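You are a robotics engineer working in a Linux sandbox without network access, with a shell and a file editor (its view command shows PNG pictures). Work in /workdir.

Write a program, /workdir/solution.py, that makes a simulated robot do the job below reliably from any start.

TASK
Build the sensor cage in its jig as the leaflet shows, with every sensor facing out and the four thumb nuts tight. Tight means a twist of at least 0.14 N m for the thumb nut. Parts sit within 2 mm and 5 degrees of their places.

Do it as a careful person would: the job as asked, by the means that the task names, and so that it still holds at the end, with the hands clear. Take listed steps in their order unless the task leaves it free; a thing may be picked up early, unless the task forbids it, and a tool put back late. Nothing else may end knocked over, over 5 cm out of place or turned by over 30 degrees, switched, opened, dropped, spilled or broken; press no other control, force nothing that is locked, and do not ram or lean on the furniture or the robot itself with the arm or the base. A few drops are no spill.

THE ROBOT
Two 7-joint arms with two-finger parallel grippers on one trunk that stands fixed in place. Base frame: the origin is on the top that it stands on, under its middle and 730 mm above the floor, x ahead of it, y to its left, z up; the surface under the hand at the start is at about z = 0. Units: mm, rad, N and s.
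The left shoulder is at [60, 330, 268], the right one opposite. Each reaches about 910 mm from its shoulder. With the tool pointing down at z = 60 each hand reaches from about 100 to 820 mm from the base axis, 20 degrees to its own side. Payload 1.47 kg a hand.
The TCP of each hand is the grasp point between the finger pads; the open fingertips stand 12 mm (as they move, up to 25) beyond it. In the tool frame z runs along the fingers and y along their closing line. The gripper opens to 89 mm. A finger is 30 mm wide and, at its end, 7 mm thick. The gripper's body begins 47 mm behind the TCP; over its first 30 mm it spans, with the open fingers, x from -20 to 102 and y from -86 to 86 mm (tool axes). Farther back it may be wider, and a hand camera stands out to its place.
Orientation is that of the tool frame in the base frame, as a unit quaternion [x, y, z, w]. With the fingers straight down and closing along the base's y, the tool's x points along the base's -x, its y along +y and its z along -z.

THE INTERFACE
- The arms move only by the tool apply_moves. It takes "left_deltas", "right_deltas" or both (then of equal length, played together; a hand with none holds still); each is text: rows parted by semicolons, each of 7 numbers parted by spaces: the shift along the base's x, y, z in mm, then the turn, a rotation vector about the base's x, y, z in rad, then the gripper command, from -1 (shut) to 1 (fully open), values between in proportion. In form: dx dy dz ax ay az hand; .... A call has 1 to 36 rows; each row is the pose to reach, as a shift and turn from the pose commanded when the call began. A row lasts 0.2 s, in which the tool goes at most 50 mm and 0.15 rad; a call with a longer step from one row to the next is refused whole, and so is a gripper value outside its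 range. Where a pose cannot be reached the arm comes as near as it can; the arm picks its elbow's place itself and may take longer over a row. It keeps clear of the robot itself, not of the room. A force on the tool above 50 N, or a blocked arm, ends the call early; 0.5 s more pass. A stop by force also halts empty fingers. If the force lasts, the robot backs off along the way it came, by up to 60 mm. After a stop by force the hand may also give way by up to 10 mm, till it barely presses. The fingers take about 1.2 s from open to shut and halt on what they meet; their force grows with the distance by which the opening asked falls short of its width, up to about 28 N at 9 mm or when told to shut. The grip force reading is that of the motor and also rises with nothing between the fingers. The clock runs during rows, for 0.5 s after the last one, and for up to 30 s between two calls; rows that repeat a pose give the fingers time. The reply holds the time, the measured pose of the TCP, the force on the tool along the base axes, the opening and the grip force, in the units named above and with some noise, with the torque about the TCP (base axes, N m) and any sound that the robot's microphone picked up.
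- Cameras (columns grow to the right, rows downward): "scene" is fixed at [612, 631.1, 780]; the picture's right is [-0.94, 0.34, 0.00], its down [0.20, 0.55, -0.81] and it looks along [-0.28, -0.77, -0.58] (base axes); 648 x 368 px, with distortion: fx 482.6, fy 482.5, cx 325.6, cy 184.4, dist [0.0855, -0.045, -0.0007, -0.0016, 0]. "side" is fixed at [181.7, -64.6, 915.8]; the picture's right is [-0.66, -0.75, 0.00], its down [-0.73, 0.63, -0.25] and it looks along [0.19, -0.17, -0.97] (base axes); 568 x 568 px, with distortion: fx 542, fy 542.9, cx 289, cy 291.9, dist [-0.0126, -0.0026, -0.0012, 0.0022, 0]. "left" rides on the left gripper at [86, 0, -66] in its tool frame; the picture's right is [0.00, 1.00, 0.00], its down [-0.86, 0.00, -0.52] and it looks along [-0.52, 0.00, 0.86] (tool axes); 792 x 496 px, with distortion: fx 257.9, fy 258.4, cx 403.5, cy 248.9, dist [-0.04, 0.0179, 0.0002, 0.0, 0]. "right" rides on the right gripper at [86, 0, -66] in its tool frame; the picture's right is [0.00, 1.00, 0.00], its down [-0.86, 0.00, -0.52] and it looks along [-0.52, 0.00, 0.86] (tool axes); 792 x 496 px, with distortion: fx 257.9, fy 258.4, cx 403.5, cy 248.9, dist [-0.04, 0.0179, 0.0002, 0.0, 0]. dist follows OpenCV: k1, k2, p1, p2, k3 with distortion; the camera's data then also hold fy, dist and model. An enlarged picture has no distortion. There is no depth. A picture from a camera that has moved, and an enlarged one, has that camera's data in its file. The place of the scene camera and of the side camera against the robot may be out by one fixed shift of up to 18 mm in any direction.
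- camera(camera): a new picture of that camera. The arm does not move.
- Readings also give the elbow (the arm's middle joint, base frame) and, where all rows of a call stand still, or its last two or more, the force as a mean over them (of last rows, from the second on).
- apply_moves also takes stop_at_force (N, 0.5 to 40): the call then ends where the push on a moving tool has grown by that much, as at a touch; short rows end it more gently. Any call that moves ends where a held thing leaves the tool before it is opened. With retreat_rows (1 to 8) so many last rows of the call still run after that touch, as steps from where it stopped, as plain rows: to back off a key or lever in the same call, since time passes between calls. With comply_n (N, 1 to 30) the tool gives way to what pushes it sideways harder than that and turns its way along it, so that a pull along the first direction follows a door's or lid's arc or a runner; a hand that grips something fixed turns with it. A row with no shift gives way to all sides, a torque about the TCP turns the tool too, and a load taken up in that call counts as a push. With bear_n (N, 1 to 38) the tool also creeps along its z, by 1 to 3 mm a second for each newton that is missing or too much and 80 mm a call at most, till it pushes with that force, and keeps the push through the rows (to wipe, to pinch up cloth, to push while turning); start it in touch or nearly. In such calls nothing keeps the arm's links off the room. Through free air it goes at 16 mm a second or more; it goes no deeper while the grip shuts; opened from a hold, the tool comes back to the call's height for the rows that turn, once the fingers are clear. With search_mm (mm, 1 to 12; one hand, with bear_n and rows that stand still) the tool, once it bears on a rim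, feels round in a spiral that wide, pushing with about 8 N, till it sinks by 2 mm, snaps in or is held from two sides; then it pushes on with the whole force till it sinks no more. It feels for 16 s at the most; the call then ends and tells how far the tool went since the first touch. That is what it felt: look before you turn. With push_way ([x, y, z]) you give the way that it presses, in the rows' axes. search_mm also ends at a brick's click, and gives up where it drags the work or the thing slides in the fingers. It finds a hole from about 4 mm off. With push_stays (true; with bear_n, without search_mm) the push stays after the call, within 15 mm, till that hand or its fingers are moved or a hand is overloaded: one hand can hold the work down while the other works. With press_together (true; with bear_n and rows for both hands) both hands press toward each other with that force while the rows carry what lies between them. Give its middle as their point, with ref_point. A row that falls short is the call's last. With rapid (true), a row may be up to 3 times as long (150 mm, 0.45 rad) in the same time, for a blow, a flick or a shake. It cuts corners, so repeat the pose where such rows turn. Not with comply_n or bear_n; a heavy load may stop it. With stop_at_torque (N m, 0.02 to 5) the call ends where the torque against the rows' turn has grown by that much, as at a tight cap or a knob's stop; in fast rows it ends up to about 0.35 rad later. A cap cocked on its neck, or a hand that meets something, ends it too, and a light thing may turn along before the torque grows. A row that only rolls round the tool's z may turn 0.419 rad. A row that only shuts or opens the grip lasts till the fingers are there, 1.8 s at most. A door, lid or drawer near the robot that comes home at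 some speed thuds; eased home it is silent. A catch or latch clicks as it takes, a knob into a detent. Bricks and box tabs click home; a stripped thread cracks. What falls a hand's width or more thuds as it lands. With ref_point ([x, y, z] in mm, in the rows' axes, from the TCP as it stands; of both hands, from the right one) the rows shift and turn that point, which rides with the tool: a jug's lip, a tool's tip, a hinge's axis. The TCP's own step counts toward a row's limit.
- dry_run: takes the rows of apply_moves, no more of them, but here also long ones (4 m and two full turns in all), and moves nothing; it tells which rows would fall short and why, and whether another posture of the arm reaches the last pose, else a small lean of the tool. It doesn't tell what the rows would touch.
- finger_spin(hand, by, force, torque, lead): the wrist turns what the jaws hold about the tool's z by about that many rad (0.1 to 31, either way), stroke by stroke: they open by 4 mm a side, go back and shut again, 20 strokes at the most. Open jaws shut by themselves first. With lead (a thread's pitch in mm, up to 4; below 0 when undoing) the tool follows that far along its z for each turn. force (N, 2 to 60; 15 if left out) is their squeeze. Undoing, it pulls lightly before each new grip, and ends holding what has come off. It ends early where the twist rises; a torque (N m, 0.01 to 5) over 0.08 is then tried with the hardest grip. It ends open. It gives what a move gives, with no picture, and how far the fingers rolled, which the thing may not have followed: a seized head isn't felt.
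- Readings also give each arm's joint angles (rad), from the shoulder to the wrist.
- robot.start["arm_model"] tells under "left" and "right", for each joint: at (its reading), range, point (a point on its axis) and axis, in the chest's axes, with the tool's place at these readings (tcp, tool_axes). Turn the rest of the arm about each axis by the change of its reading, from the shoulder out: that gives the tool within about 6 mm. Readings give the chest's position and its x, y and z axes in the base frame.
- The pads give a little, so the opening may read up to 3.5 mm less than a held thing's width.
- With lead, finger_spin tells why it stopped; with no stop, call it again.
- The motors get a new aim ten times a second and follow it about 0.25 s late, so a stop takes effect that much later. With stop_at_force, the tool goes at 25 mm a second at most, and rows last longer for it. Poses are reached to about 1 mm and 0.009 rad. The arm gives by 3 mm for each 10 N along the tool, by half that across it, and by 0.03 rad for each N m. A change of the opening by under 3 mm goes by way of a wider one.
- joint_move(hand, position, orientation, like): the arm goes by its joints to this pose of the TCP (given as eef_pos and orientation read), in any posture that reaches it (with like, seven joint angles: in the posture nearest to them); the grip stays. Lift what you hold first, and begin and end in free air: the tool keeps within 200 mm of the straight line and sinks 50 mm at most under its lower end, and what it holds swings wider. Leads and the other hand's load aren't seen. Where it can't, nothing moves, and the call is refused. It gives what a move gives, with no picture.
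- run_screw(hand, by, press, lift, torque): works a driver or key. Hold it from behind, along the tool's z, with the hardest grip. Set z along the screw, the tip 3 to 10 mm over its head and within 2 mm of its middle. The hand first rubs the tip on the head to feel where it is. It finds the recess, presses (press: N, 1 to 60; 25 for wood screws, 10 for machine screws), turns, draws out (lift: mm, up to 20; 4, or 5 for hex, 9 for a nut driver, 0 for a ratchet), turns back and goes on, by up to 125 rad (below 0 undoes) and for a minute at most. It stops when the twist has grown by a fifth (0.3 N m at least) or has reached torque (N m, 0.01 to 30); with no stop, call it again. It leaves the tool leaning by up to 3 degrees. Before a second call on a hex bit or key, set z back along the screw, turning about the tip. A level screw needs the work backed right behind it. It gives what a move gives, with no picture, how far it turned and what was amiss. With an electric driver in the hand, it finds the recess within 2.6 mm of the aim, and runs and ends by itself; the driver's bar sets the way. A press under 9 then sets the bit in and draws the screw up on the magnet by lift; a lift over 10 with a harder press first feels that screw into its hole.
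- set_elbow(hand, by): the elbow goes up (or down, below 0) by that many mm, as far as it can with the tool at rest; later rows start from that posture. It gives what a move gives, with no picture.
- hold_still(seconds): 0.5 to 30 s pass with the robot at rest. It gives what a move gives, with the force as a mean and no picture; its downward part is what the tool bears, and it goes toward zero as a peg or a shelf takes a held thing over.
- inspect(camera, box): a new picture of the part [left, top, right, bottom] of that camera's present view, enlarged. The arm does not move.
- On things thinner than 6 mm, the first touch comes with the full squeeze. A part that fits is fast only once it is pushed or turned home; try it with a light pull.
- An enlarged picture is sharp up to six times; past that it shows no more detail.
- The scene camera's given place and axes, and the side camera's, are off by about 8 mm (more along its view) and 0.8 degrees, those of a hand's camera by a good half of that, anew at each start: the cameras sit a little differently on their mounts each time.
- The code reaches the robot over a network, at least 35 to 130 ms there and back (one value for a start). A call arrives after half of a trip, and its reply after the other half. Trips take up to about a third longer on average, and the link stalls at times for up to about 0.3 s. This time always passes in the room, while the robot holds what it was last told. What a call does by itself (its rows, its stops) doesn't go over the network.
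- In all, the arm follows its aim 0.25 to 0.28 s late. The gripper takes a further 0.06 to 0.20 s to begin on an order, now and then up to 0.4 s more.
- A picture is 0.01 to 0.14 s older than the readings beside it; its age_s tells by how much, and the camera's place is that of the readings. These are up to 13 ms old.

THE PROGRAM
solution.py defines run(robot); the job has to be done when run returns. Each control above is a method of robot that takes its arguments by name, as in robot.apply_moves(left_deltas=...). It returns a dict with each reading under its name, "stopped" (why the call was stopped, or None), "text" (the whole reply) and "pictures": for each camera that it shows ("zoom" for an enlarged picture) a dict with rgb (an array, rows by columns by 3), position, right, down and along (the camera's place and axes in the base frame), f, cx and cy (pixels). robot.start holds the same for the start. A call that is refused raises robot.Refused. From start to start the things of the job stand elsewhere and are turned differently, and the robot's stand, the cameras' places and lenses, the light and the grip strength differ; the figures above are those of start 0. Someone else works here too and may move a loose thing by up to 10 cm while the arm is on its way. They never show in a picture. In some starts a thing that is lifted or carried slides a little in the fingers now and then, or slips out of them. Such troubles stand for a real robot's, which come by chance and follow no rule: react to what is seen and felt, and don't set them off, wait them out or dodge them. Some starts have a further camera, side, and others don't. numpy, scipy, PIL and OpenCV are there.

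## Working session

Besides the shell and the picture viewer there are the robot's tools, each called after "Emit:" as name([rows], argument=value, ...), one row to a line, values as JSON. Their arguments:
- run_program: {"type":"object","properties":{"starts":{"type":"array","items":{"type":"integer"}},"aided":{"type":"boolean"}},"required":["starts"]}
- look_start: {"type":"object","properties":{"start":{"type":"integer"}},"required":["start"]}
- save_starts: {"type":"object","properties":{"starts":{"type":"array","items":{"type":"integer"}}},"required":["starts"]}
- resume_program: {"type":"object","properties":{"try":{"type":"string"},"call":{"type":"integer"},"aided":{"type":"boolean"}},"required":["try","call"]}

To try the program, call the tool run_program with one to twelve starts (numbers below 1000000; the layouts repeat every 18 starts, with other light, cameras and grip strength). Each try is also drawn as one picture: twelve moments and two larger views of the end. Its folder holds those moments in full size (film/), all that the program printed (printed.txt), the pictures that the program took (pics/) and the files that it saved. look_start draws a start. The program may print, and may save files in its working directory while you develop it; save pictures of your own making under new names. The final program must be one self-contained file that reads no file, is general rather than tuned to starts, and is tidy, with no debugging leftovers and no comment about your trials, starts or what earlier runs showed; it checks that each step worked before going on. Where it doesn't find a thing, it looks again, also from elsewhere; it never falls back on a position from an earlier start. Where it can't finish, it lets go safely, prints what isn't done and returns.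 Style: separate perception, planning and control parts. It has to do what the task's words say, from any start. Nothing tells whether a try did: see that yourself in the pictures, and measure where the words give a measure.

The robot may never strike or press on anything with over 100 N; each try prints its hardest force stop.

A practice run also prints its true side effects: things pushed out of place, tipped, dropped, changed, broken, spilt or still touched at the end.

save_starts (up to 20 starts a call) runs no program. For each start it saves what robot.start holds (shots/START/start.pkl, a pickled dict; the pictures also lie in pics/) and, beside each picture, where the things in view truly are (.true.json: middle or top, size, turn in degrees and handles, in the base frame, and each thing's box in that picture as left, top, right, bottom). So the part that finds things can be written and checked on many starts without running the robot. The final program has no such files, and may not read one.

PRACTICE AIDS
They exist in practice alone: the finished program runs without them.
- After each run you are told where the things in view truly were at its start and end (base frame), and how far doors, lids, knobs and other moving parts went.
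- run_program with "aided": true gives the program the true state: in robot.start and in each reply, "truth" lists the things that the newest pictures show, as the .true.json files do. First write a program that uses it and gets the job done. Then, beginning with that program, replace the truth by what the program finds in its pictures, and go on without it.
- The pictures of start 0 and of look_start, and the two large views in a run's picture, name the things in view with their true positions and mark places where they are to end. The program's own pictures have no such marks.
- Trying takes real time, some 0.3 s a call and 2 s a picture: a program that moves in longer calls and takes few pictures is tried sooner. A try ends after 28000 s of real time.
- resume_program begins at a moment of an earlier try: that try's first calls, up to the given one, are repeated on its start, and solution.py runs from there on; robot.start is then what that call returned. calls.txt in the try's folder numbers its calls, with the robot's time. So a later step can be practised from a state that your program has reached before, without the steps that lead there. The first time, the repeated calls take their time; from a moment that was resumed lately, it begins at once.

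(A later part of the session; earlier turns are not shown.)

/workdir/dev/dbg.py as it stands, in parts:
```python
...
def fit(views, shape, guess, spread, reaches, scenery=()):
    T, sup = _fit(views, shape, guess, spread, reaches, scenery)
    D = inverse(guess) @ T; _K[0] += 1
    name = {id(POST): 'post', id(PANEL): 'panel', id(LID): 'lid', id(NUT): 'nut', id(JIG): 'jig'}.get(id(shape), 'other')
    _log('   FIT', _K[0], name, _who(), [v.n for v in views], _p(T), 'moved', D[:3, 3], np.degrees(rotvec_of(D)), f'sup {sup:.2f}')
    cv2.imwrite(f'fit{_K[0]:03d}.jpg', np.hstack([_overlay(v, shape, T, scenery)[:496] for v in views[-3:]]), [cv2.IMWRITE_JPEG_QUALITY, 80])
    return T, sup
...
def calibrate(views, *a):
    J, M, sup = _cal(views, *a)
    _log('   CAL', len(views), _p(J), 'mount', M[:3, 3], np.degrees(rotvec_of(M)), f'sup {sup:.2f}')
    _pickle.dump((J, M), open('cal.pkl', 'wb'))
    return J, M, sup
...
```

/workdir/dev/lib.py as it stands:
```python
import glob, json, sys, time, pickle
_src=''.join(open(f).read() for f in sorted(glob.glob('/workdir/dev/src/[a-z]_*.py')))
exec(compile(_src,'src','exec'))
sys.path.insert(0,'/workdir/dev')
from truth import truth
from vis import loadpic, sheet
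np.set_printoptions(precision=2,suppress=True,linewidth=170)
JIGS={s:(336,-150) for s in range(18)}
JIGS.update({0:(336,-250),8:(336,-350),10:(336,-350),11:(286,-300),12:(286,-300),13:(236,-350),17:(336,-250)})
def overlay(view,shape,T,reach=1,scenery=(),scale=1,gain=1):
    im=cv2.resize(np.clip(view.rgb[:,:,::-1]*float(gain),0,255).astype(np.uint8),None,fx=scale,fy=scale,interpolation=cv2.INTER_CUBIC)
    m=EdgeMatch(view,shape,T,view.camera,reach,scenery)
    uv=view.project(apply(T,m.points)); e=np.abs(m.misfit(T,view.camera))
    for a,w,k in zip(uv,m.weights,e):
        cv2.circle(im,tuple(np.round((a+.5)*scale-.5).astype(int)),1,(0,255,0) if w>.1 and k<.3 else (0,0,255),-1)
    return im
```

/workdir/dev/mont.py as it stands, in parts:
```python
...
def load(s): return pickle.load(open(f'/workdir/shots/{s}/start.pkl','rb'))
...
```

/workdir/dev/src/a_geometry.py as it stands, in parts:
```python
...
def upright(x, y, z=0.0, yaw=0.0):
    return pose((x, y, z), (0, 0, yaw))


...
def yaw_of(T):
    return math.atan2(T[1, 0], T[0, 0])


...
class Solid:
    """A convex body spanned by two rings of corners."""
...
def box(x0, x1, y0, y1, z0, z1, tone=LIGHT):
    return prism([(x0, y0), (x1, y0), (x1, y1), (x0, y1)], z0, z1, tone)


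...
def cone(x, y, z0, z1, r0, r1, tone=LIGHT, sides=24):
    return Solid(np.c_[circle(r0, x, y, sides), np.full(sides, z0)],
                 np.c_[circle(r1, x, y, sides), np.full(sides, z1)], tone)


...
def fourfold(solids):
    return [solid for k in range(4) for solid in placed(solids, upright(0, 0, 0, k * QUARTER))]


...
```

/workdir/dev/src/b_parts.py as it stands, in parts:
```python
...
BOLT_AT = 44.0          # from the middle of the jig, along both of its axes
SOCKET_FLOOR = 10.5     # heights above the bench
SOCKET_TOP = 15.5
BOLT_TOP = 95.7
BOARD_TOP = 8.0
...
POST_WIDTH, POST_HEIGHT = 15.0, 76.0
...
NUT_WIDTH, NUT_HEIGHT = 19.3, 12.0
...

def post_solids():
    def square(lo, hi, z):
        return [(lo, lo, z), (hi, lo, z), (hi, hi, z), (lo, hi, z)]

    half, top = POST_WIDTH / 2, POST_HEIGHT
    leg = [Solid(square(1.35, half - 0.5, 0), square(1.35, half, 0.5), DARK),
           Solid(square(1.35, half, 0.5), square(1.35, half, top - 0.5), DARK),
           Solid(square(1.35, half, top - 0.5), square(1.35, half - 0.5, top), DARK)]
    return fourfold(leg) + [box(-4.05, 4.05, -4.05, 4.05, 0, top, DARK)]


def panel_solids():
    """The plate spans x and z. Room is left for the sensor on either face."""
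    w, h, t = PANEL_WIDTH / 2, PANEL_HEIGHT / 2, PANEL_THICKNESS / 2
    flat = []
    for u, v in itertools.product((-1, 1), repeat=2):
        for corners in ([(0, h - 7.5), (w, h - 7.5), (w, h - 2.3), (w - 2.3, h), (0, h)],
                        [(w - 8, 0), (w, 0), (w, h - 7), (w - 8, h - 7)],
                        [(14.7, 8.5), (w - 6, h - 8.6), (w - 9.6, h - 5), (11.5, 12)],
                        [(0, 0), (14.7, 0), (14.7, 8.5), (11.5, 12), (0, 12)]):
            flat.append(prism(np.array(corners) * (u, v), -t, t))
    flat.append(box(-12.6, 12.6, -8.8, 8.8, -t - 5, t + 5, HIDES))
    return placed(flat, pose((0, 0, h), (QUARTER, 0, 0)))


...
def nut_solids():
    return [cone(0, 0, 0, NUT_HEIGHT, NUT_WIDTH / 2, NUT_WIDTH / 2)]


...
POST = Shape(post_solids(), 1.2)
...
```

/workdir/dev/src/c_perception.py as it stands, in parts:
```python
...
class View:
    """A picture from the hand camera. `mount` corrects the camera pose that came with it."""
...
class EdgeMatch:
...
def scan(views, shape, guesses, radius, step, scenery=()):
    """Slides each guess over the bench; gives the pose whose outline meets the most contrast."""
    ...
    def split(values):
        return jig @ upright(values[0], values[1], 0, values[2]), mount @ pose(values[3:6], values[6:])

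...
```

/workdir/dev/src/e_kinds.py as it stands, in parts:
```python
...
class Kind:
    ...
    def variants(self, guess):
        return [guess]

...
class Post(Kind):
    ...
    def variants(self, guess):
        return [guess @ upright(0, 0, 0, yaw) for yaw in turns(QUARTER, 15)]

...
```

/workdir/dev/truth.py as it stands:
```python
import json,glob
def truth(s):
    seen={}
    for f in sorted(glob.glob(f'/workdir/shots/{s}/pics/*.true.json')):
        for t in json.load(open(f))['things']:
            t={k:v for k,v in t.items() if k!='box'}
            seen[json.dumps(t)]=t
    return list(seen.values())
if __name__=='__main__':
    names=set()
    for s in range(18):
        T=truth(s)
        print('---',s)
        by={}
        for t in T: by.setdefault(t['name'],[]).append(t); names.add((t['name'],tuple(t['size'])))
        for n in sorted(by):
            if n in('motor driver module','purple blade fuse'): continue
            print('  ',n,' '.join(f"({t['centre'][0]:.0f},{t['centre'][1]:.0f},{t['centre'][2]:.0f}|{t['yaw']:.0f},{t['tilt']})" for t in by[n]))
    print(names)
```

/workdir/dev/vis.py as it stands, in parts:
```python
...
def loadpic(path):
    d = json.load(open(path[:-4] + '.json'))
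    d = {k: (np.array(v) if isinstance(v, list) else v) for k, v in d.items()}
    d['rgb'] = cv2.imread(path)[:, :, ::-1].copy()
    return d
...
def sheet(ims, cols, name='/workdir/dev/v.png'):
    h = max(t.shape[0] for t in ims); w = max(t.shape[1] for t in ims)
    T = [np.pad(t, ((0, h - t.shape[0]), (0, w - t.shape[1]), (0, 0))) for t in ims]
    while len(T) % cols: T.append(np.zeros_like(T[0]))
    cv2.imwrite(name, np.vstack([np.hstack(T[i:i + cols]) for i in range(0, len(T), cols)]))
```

View /workdir/dev/v.png

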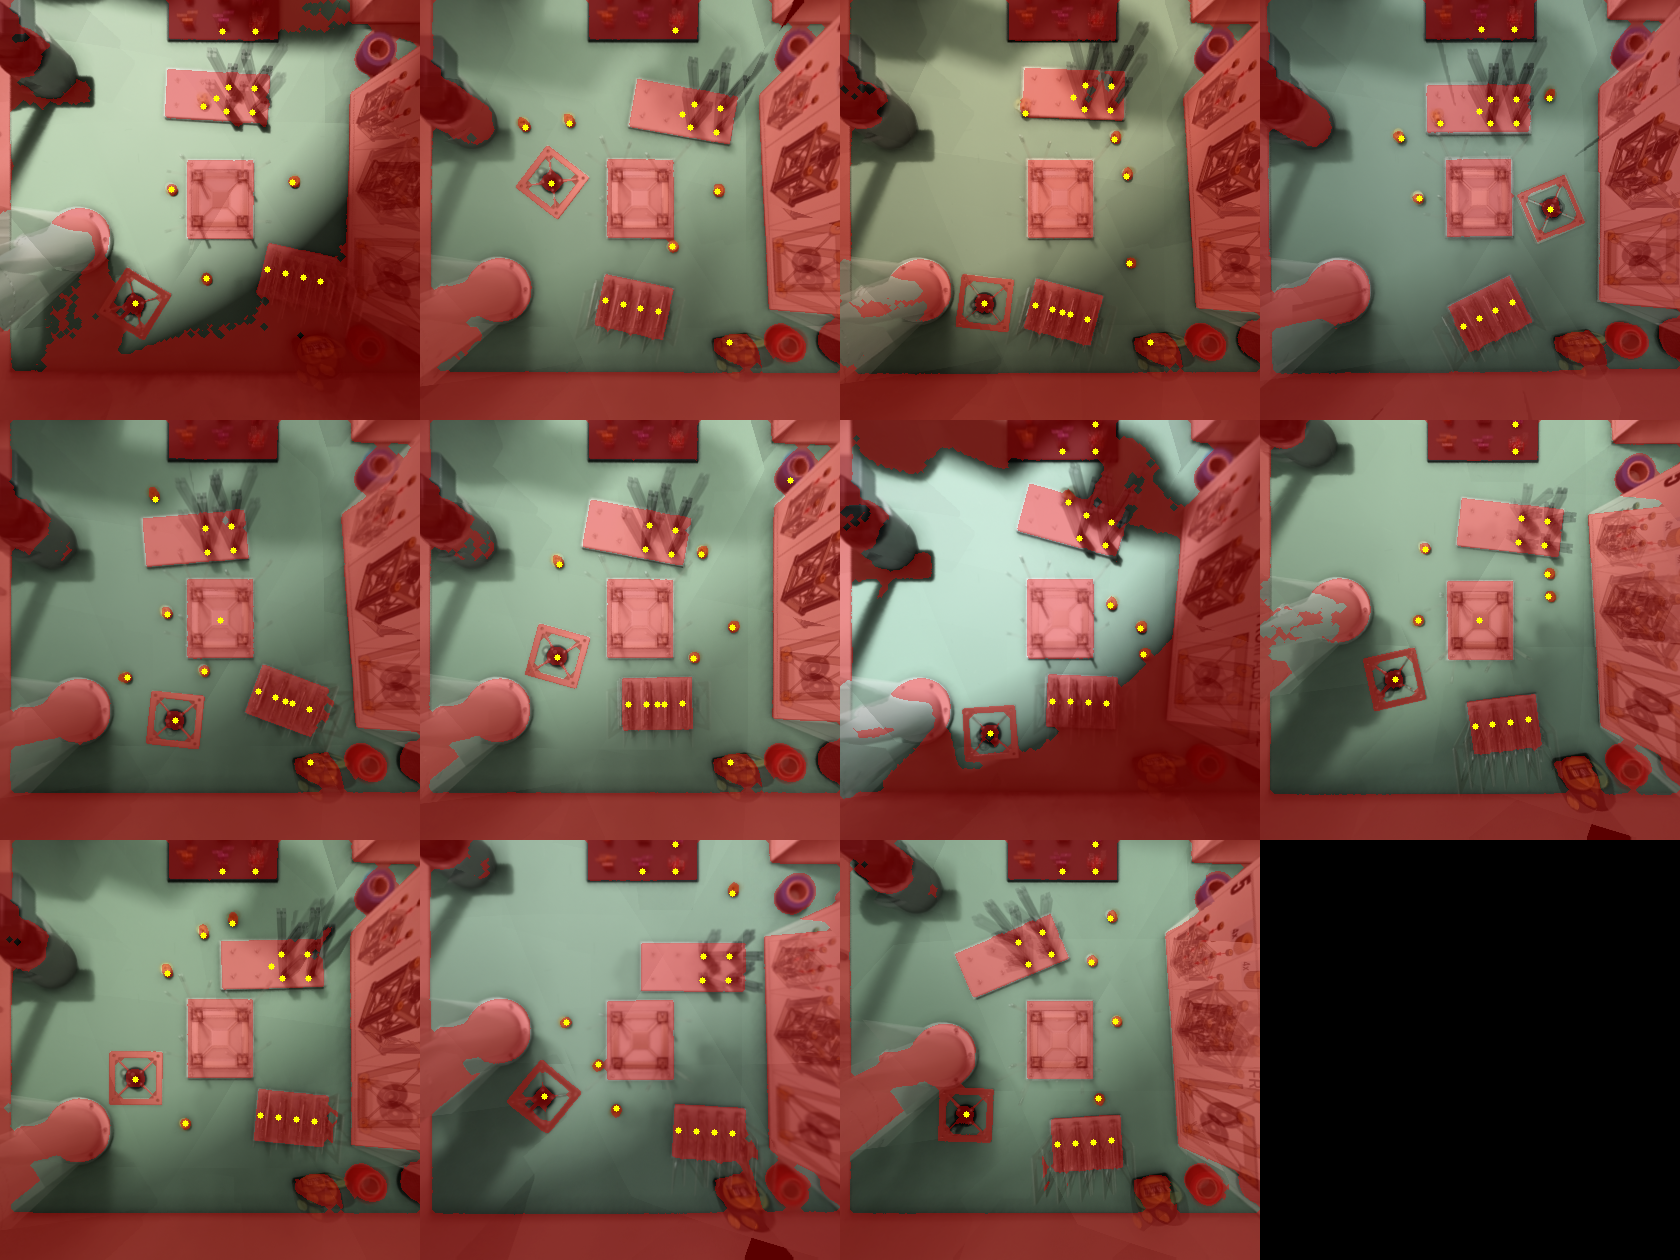

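```bash
cd /workdir/dev; python - <<'E'
import re
p='src/b_parts.py'; s=open(p).read()
s=s.replace("SOCKET_FLOOR = 10.5     # heights above the bench\nSOCKET_TOP = 15.5\nBOLT_TOP = 95.7","SOCKET_FLOOR = 10.0     # heights above the bench\nSOCKET_TOP = 15.0\nBOLT_TOP = 95.1")
a=s.index('def post_solids'); b=s.index('def panel_solids')
s=s[:a]+'''def post_solids():
    """Four legs about a core; the slots between them and the bore look darker."""
    def leg(half, z):
        return [(x, y, z) for x, y in ((1.35, 1.35), (half, 1.35), (half, half - 0.4), (half - 0.4, half), (1.35, half))]

    half, top = POST_WIDTH / 2, POST_HEIGHT
    quarter = [Solid(leg(half - 0.4, 0), leg(half, 0.4)), Solid(leg(half, 0.4), leg(half, top - 0.4)),
               Solid(leg(half, top - 0.4), leg(half - 0.4, top)),
               box(half - 0.2, half + 0.02, -1.35, 1.35, 3, top - 3, MARK)]
    bore = [cone(0, 0, z - 0.02, z + 0.02, 2.75, 2.75, MARK, 16) for z in (0, top)]
    return fourfold(quarter) + [box(-4.05, 4.05, -4.05, 4.05, 0, top)] + bore


'''+s[b:]
s=s.replace('MARK','DARK')
s=s.replace("    return [cone(0, 0, 0, NUT_HEIGHT, NUT_WIDTH / 2, NUT_WIDTH / 2)]","    return [cone(0, 0, 0, 3, 5.5, 5.5), cone(0, 0, 3, NUT_HEIGHT, NUT_WIDTH / 2, NUT_WIDTH / 2)]")
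open(p,'w').write(s)
E
cat > t10.py <<'E'
from lib import *
R='/workdir/runs/010_start4/'
J,M=pickle.load(open(R+'cal.pkl','rb'))
def V(n,op):
    f=glob.glob(R+f'pics/{n:03d}_*.png')[0]; return View(loadpic(f),op,M)
log=open(R+'log.txt').read().split('\n')
ns=[int(l.split()[0]) for l in log if ' inspect find_jig' in l]; print(ns)
C=[V(n,4.5) for n in ns]
J2,M2,sup=calibrate(C,J,M,(1,.6,.4,.4)); print(J2[:3,3],M2[:3,3],sup); M=M2
k=Post(); ims=[]
for ns,g in (((30,34,39),(358,38)),((63,67,72),(305,34)),((94,98,101),(311,-14)),((125,129,132),(363,-10))):
    W=[V(n,28) for n in ns]; t=time.time()
    G=upright(*g,8)
    p=scan(W[:2],POST,k.variants(G),12,1.2)
    p,s=fit(W[:2],POST,p,k.spread,(2.5,1.5,1,.6)); print(p[:3,3],math.degrees(yaw_of(p)).__round__(1),round(s,2),round(time.time()-t,1))
    p,s=fit(W,POST,p,k.spread,(1.5,1,.6)); print('   ',p[:3,3],math.degrees(yaw_of(p)).__round__(1),round(s,2))
    for v in W:
        q,s=fit([v],POST,p,(1,1,0,0,0,.05),(1,.6,.4)); print('        ',q[:3,3]-p[:3,3],round(math.degrees(yaw_of(q)),1),round(s,2))
    ims+=[overlay(v,POST,p,.6,gain=1.6)[80:480,250:550] for v in W]
sheet(ims,6)
E
python t10.py
```

```text
[18, 20, 22, 24, 26]Traceback (most recent call last):
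  File "/workdir/dev/t10.py", line 8, in <module>
    C=[V(n,4.5) for n in ns]
       ~^^^^^^^
  File "/workdir/dev/t10.py", line 5, in V
    f=glob.glob(R+f'pics/{n:03d}_*.png')[0]; return View(loadpic(f),op,M)
      ~~~~~~~~~~~~~~~~~~~~~~~~~~~~~~~~~~^^^
IndexError: list index out of range
```

View /workdir/dev/v.png

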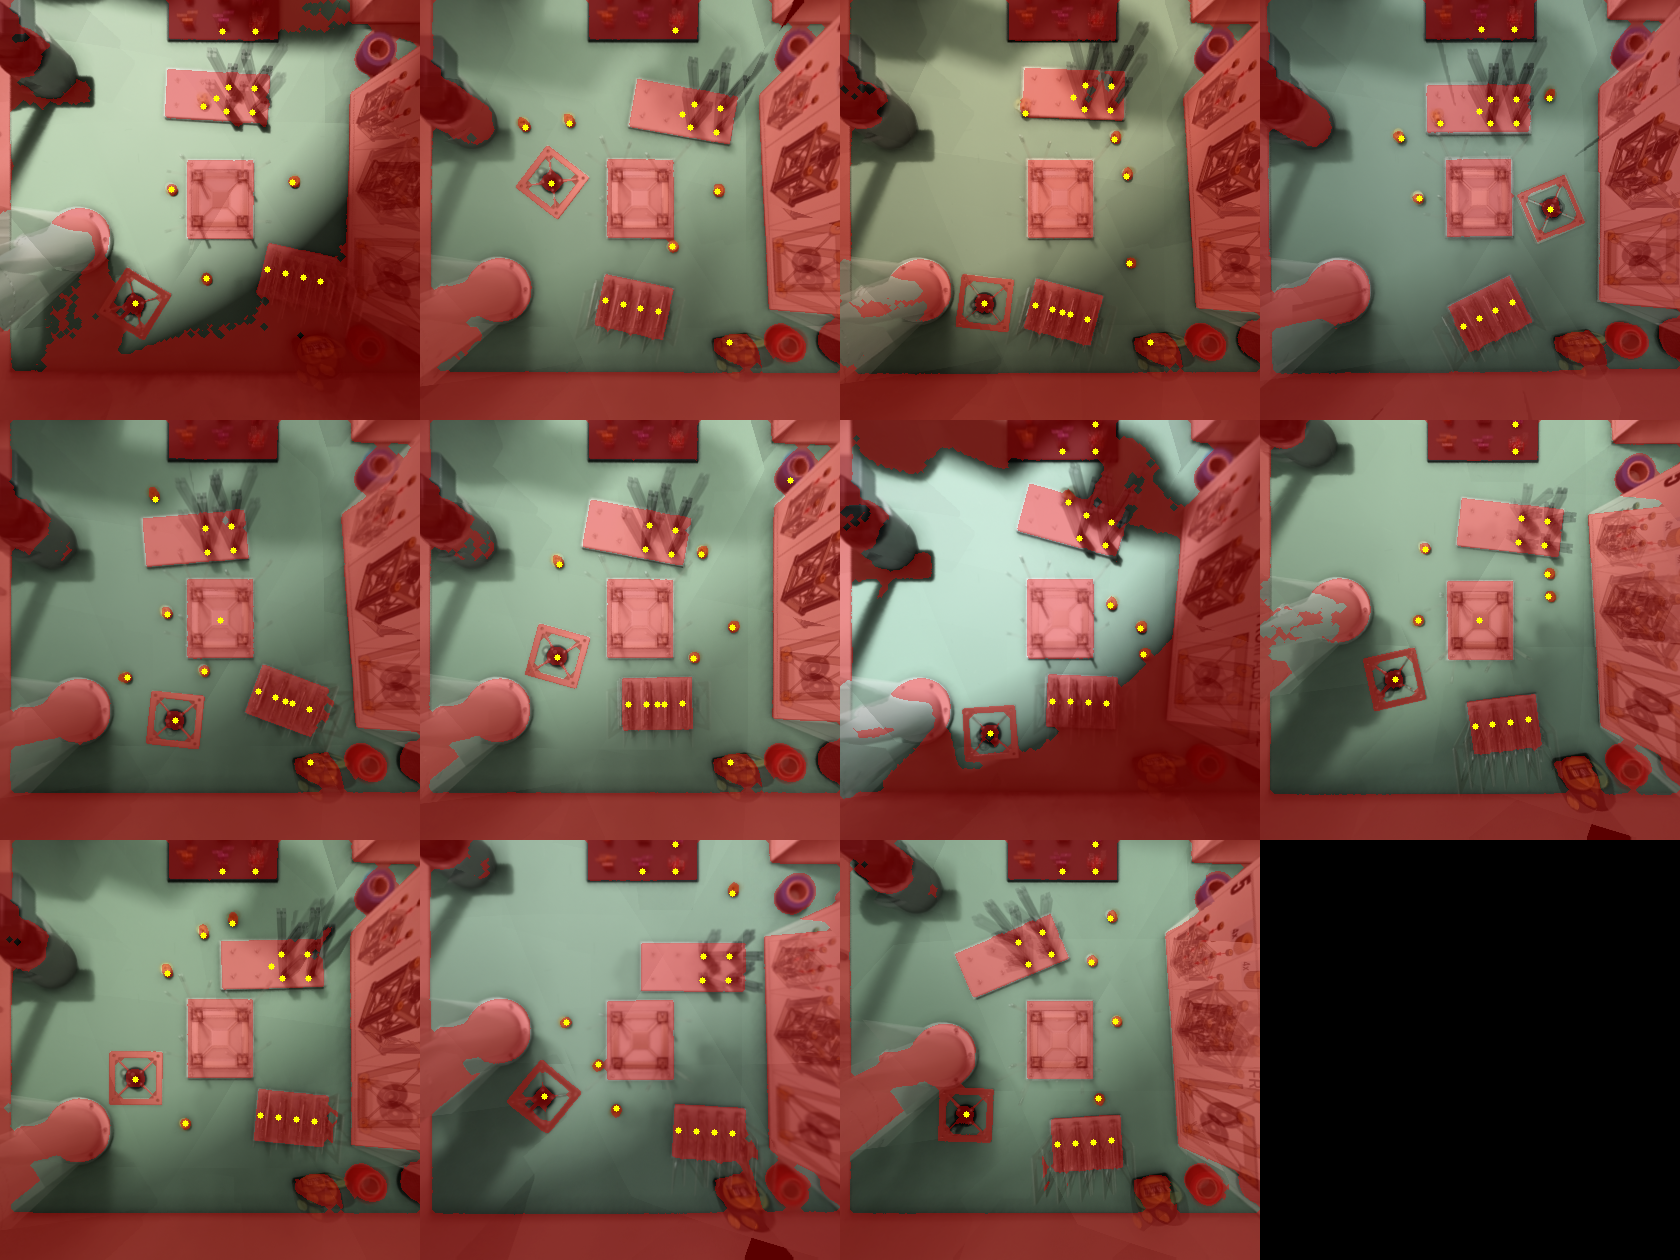

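```bash
cd /workdir/dev; cat >> lib.py <<'E'
def runviews(run):
    """log number -> picture path"""
    R=f'/workdir/runs/{run}/'
    ns=[int(l.split()[0]) for l in open(R+'log.txt') if len(l.split())>1 and l.split()[1] in('inspect','camera')]
    fs=sorted((f for f in glob.glob(R+'pics/*.png') if not f.split('/')[-1].startswith('000')),key=lambda f:int(f.split('/')[-1].split('_')[0]))
    if len(ns)!=len(fs): print('mismatch',len(ns),len(fs))
    return dict(zip(ns[::-1],fs[::-1]))
E
sed -i "s|f=glob.glob(R+f'pics/{n:03d}_\*.png')\[0\];|f=F[n];|; s|^J,M=|F=runviews('010_start4')\nJ,M=|" t10.py; python t10.py
```

```text
[18, 20, 22, 24, 26]
[ 335.29 -149.77    0.  ] [-0.4  -1.03  1.08] 0.8509779571561626
[358.4   37.93   7.4 ] 6.2 0.84 1.4
    [358.37  37.96   7.49] 6.6 0.87
         [-0.24  0.26  0.  ] 6.5 0.89
         [ 0.12 -0.25 -0.  ] 4.9 0.83
         [ 0.18  0.09 -0.  ] 5.4 0.92
[305.9   32.76   7.95] 5.4 0.78 1.3
    [306.39  32.88   7.72] 5.3 0.68
         [-0.44 -0.11  0.  ] 5.4 0.81
         [ 0.07  0.03 -0.  ] 4.5 0.82
         [ 0.12  0.18 -0.  ] 4.9 0.9
[309.75 -15.02   7.88] 6.2 0.81 1.2
    [309.72 -15.08   7.63] 6.0 0.84
         [-0.02 -0.04  0.  ] 6.6 0.88
         [-0.17  0.27 -0.  ] 6.4 0.77
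         [ 0.02 -0.03  0.  ] 5.7 0.93
[360.7   -9.88   6.99] 4.6 0.82 1.4
    [360.82  -9.79   6.42] 5.9 0.77
         [-0.2  -0.18  0.  ] 5.5 0.79
         [ 0.14  0.26 -0.  ] 5.3 0.89
         [ 0.13 -0.08  0.  ] 5.3 0.94
```

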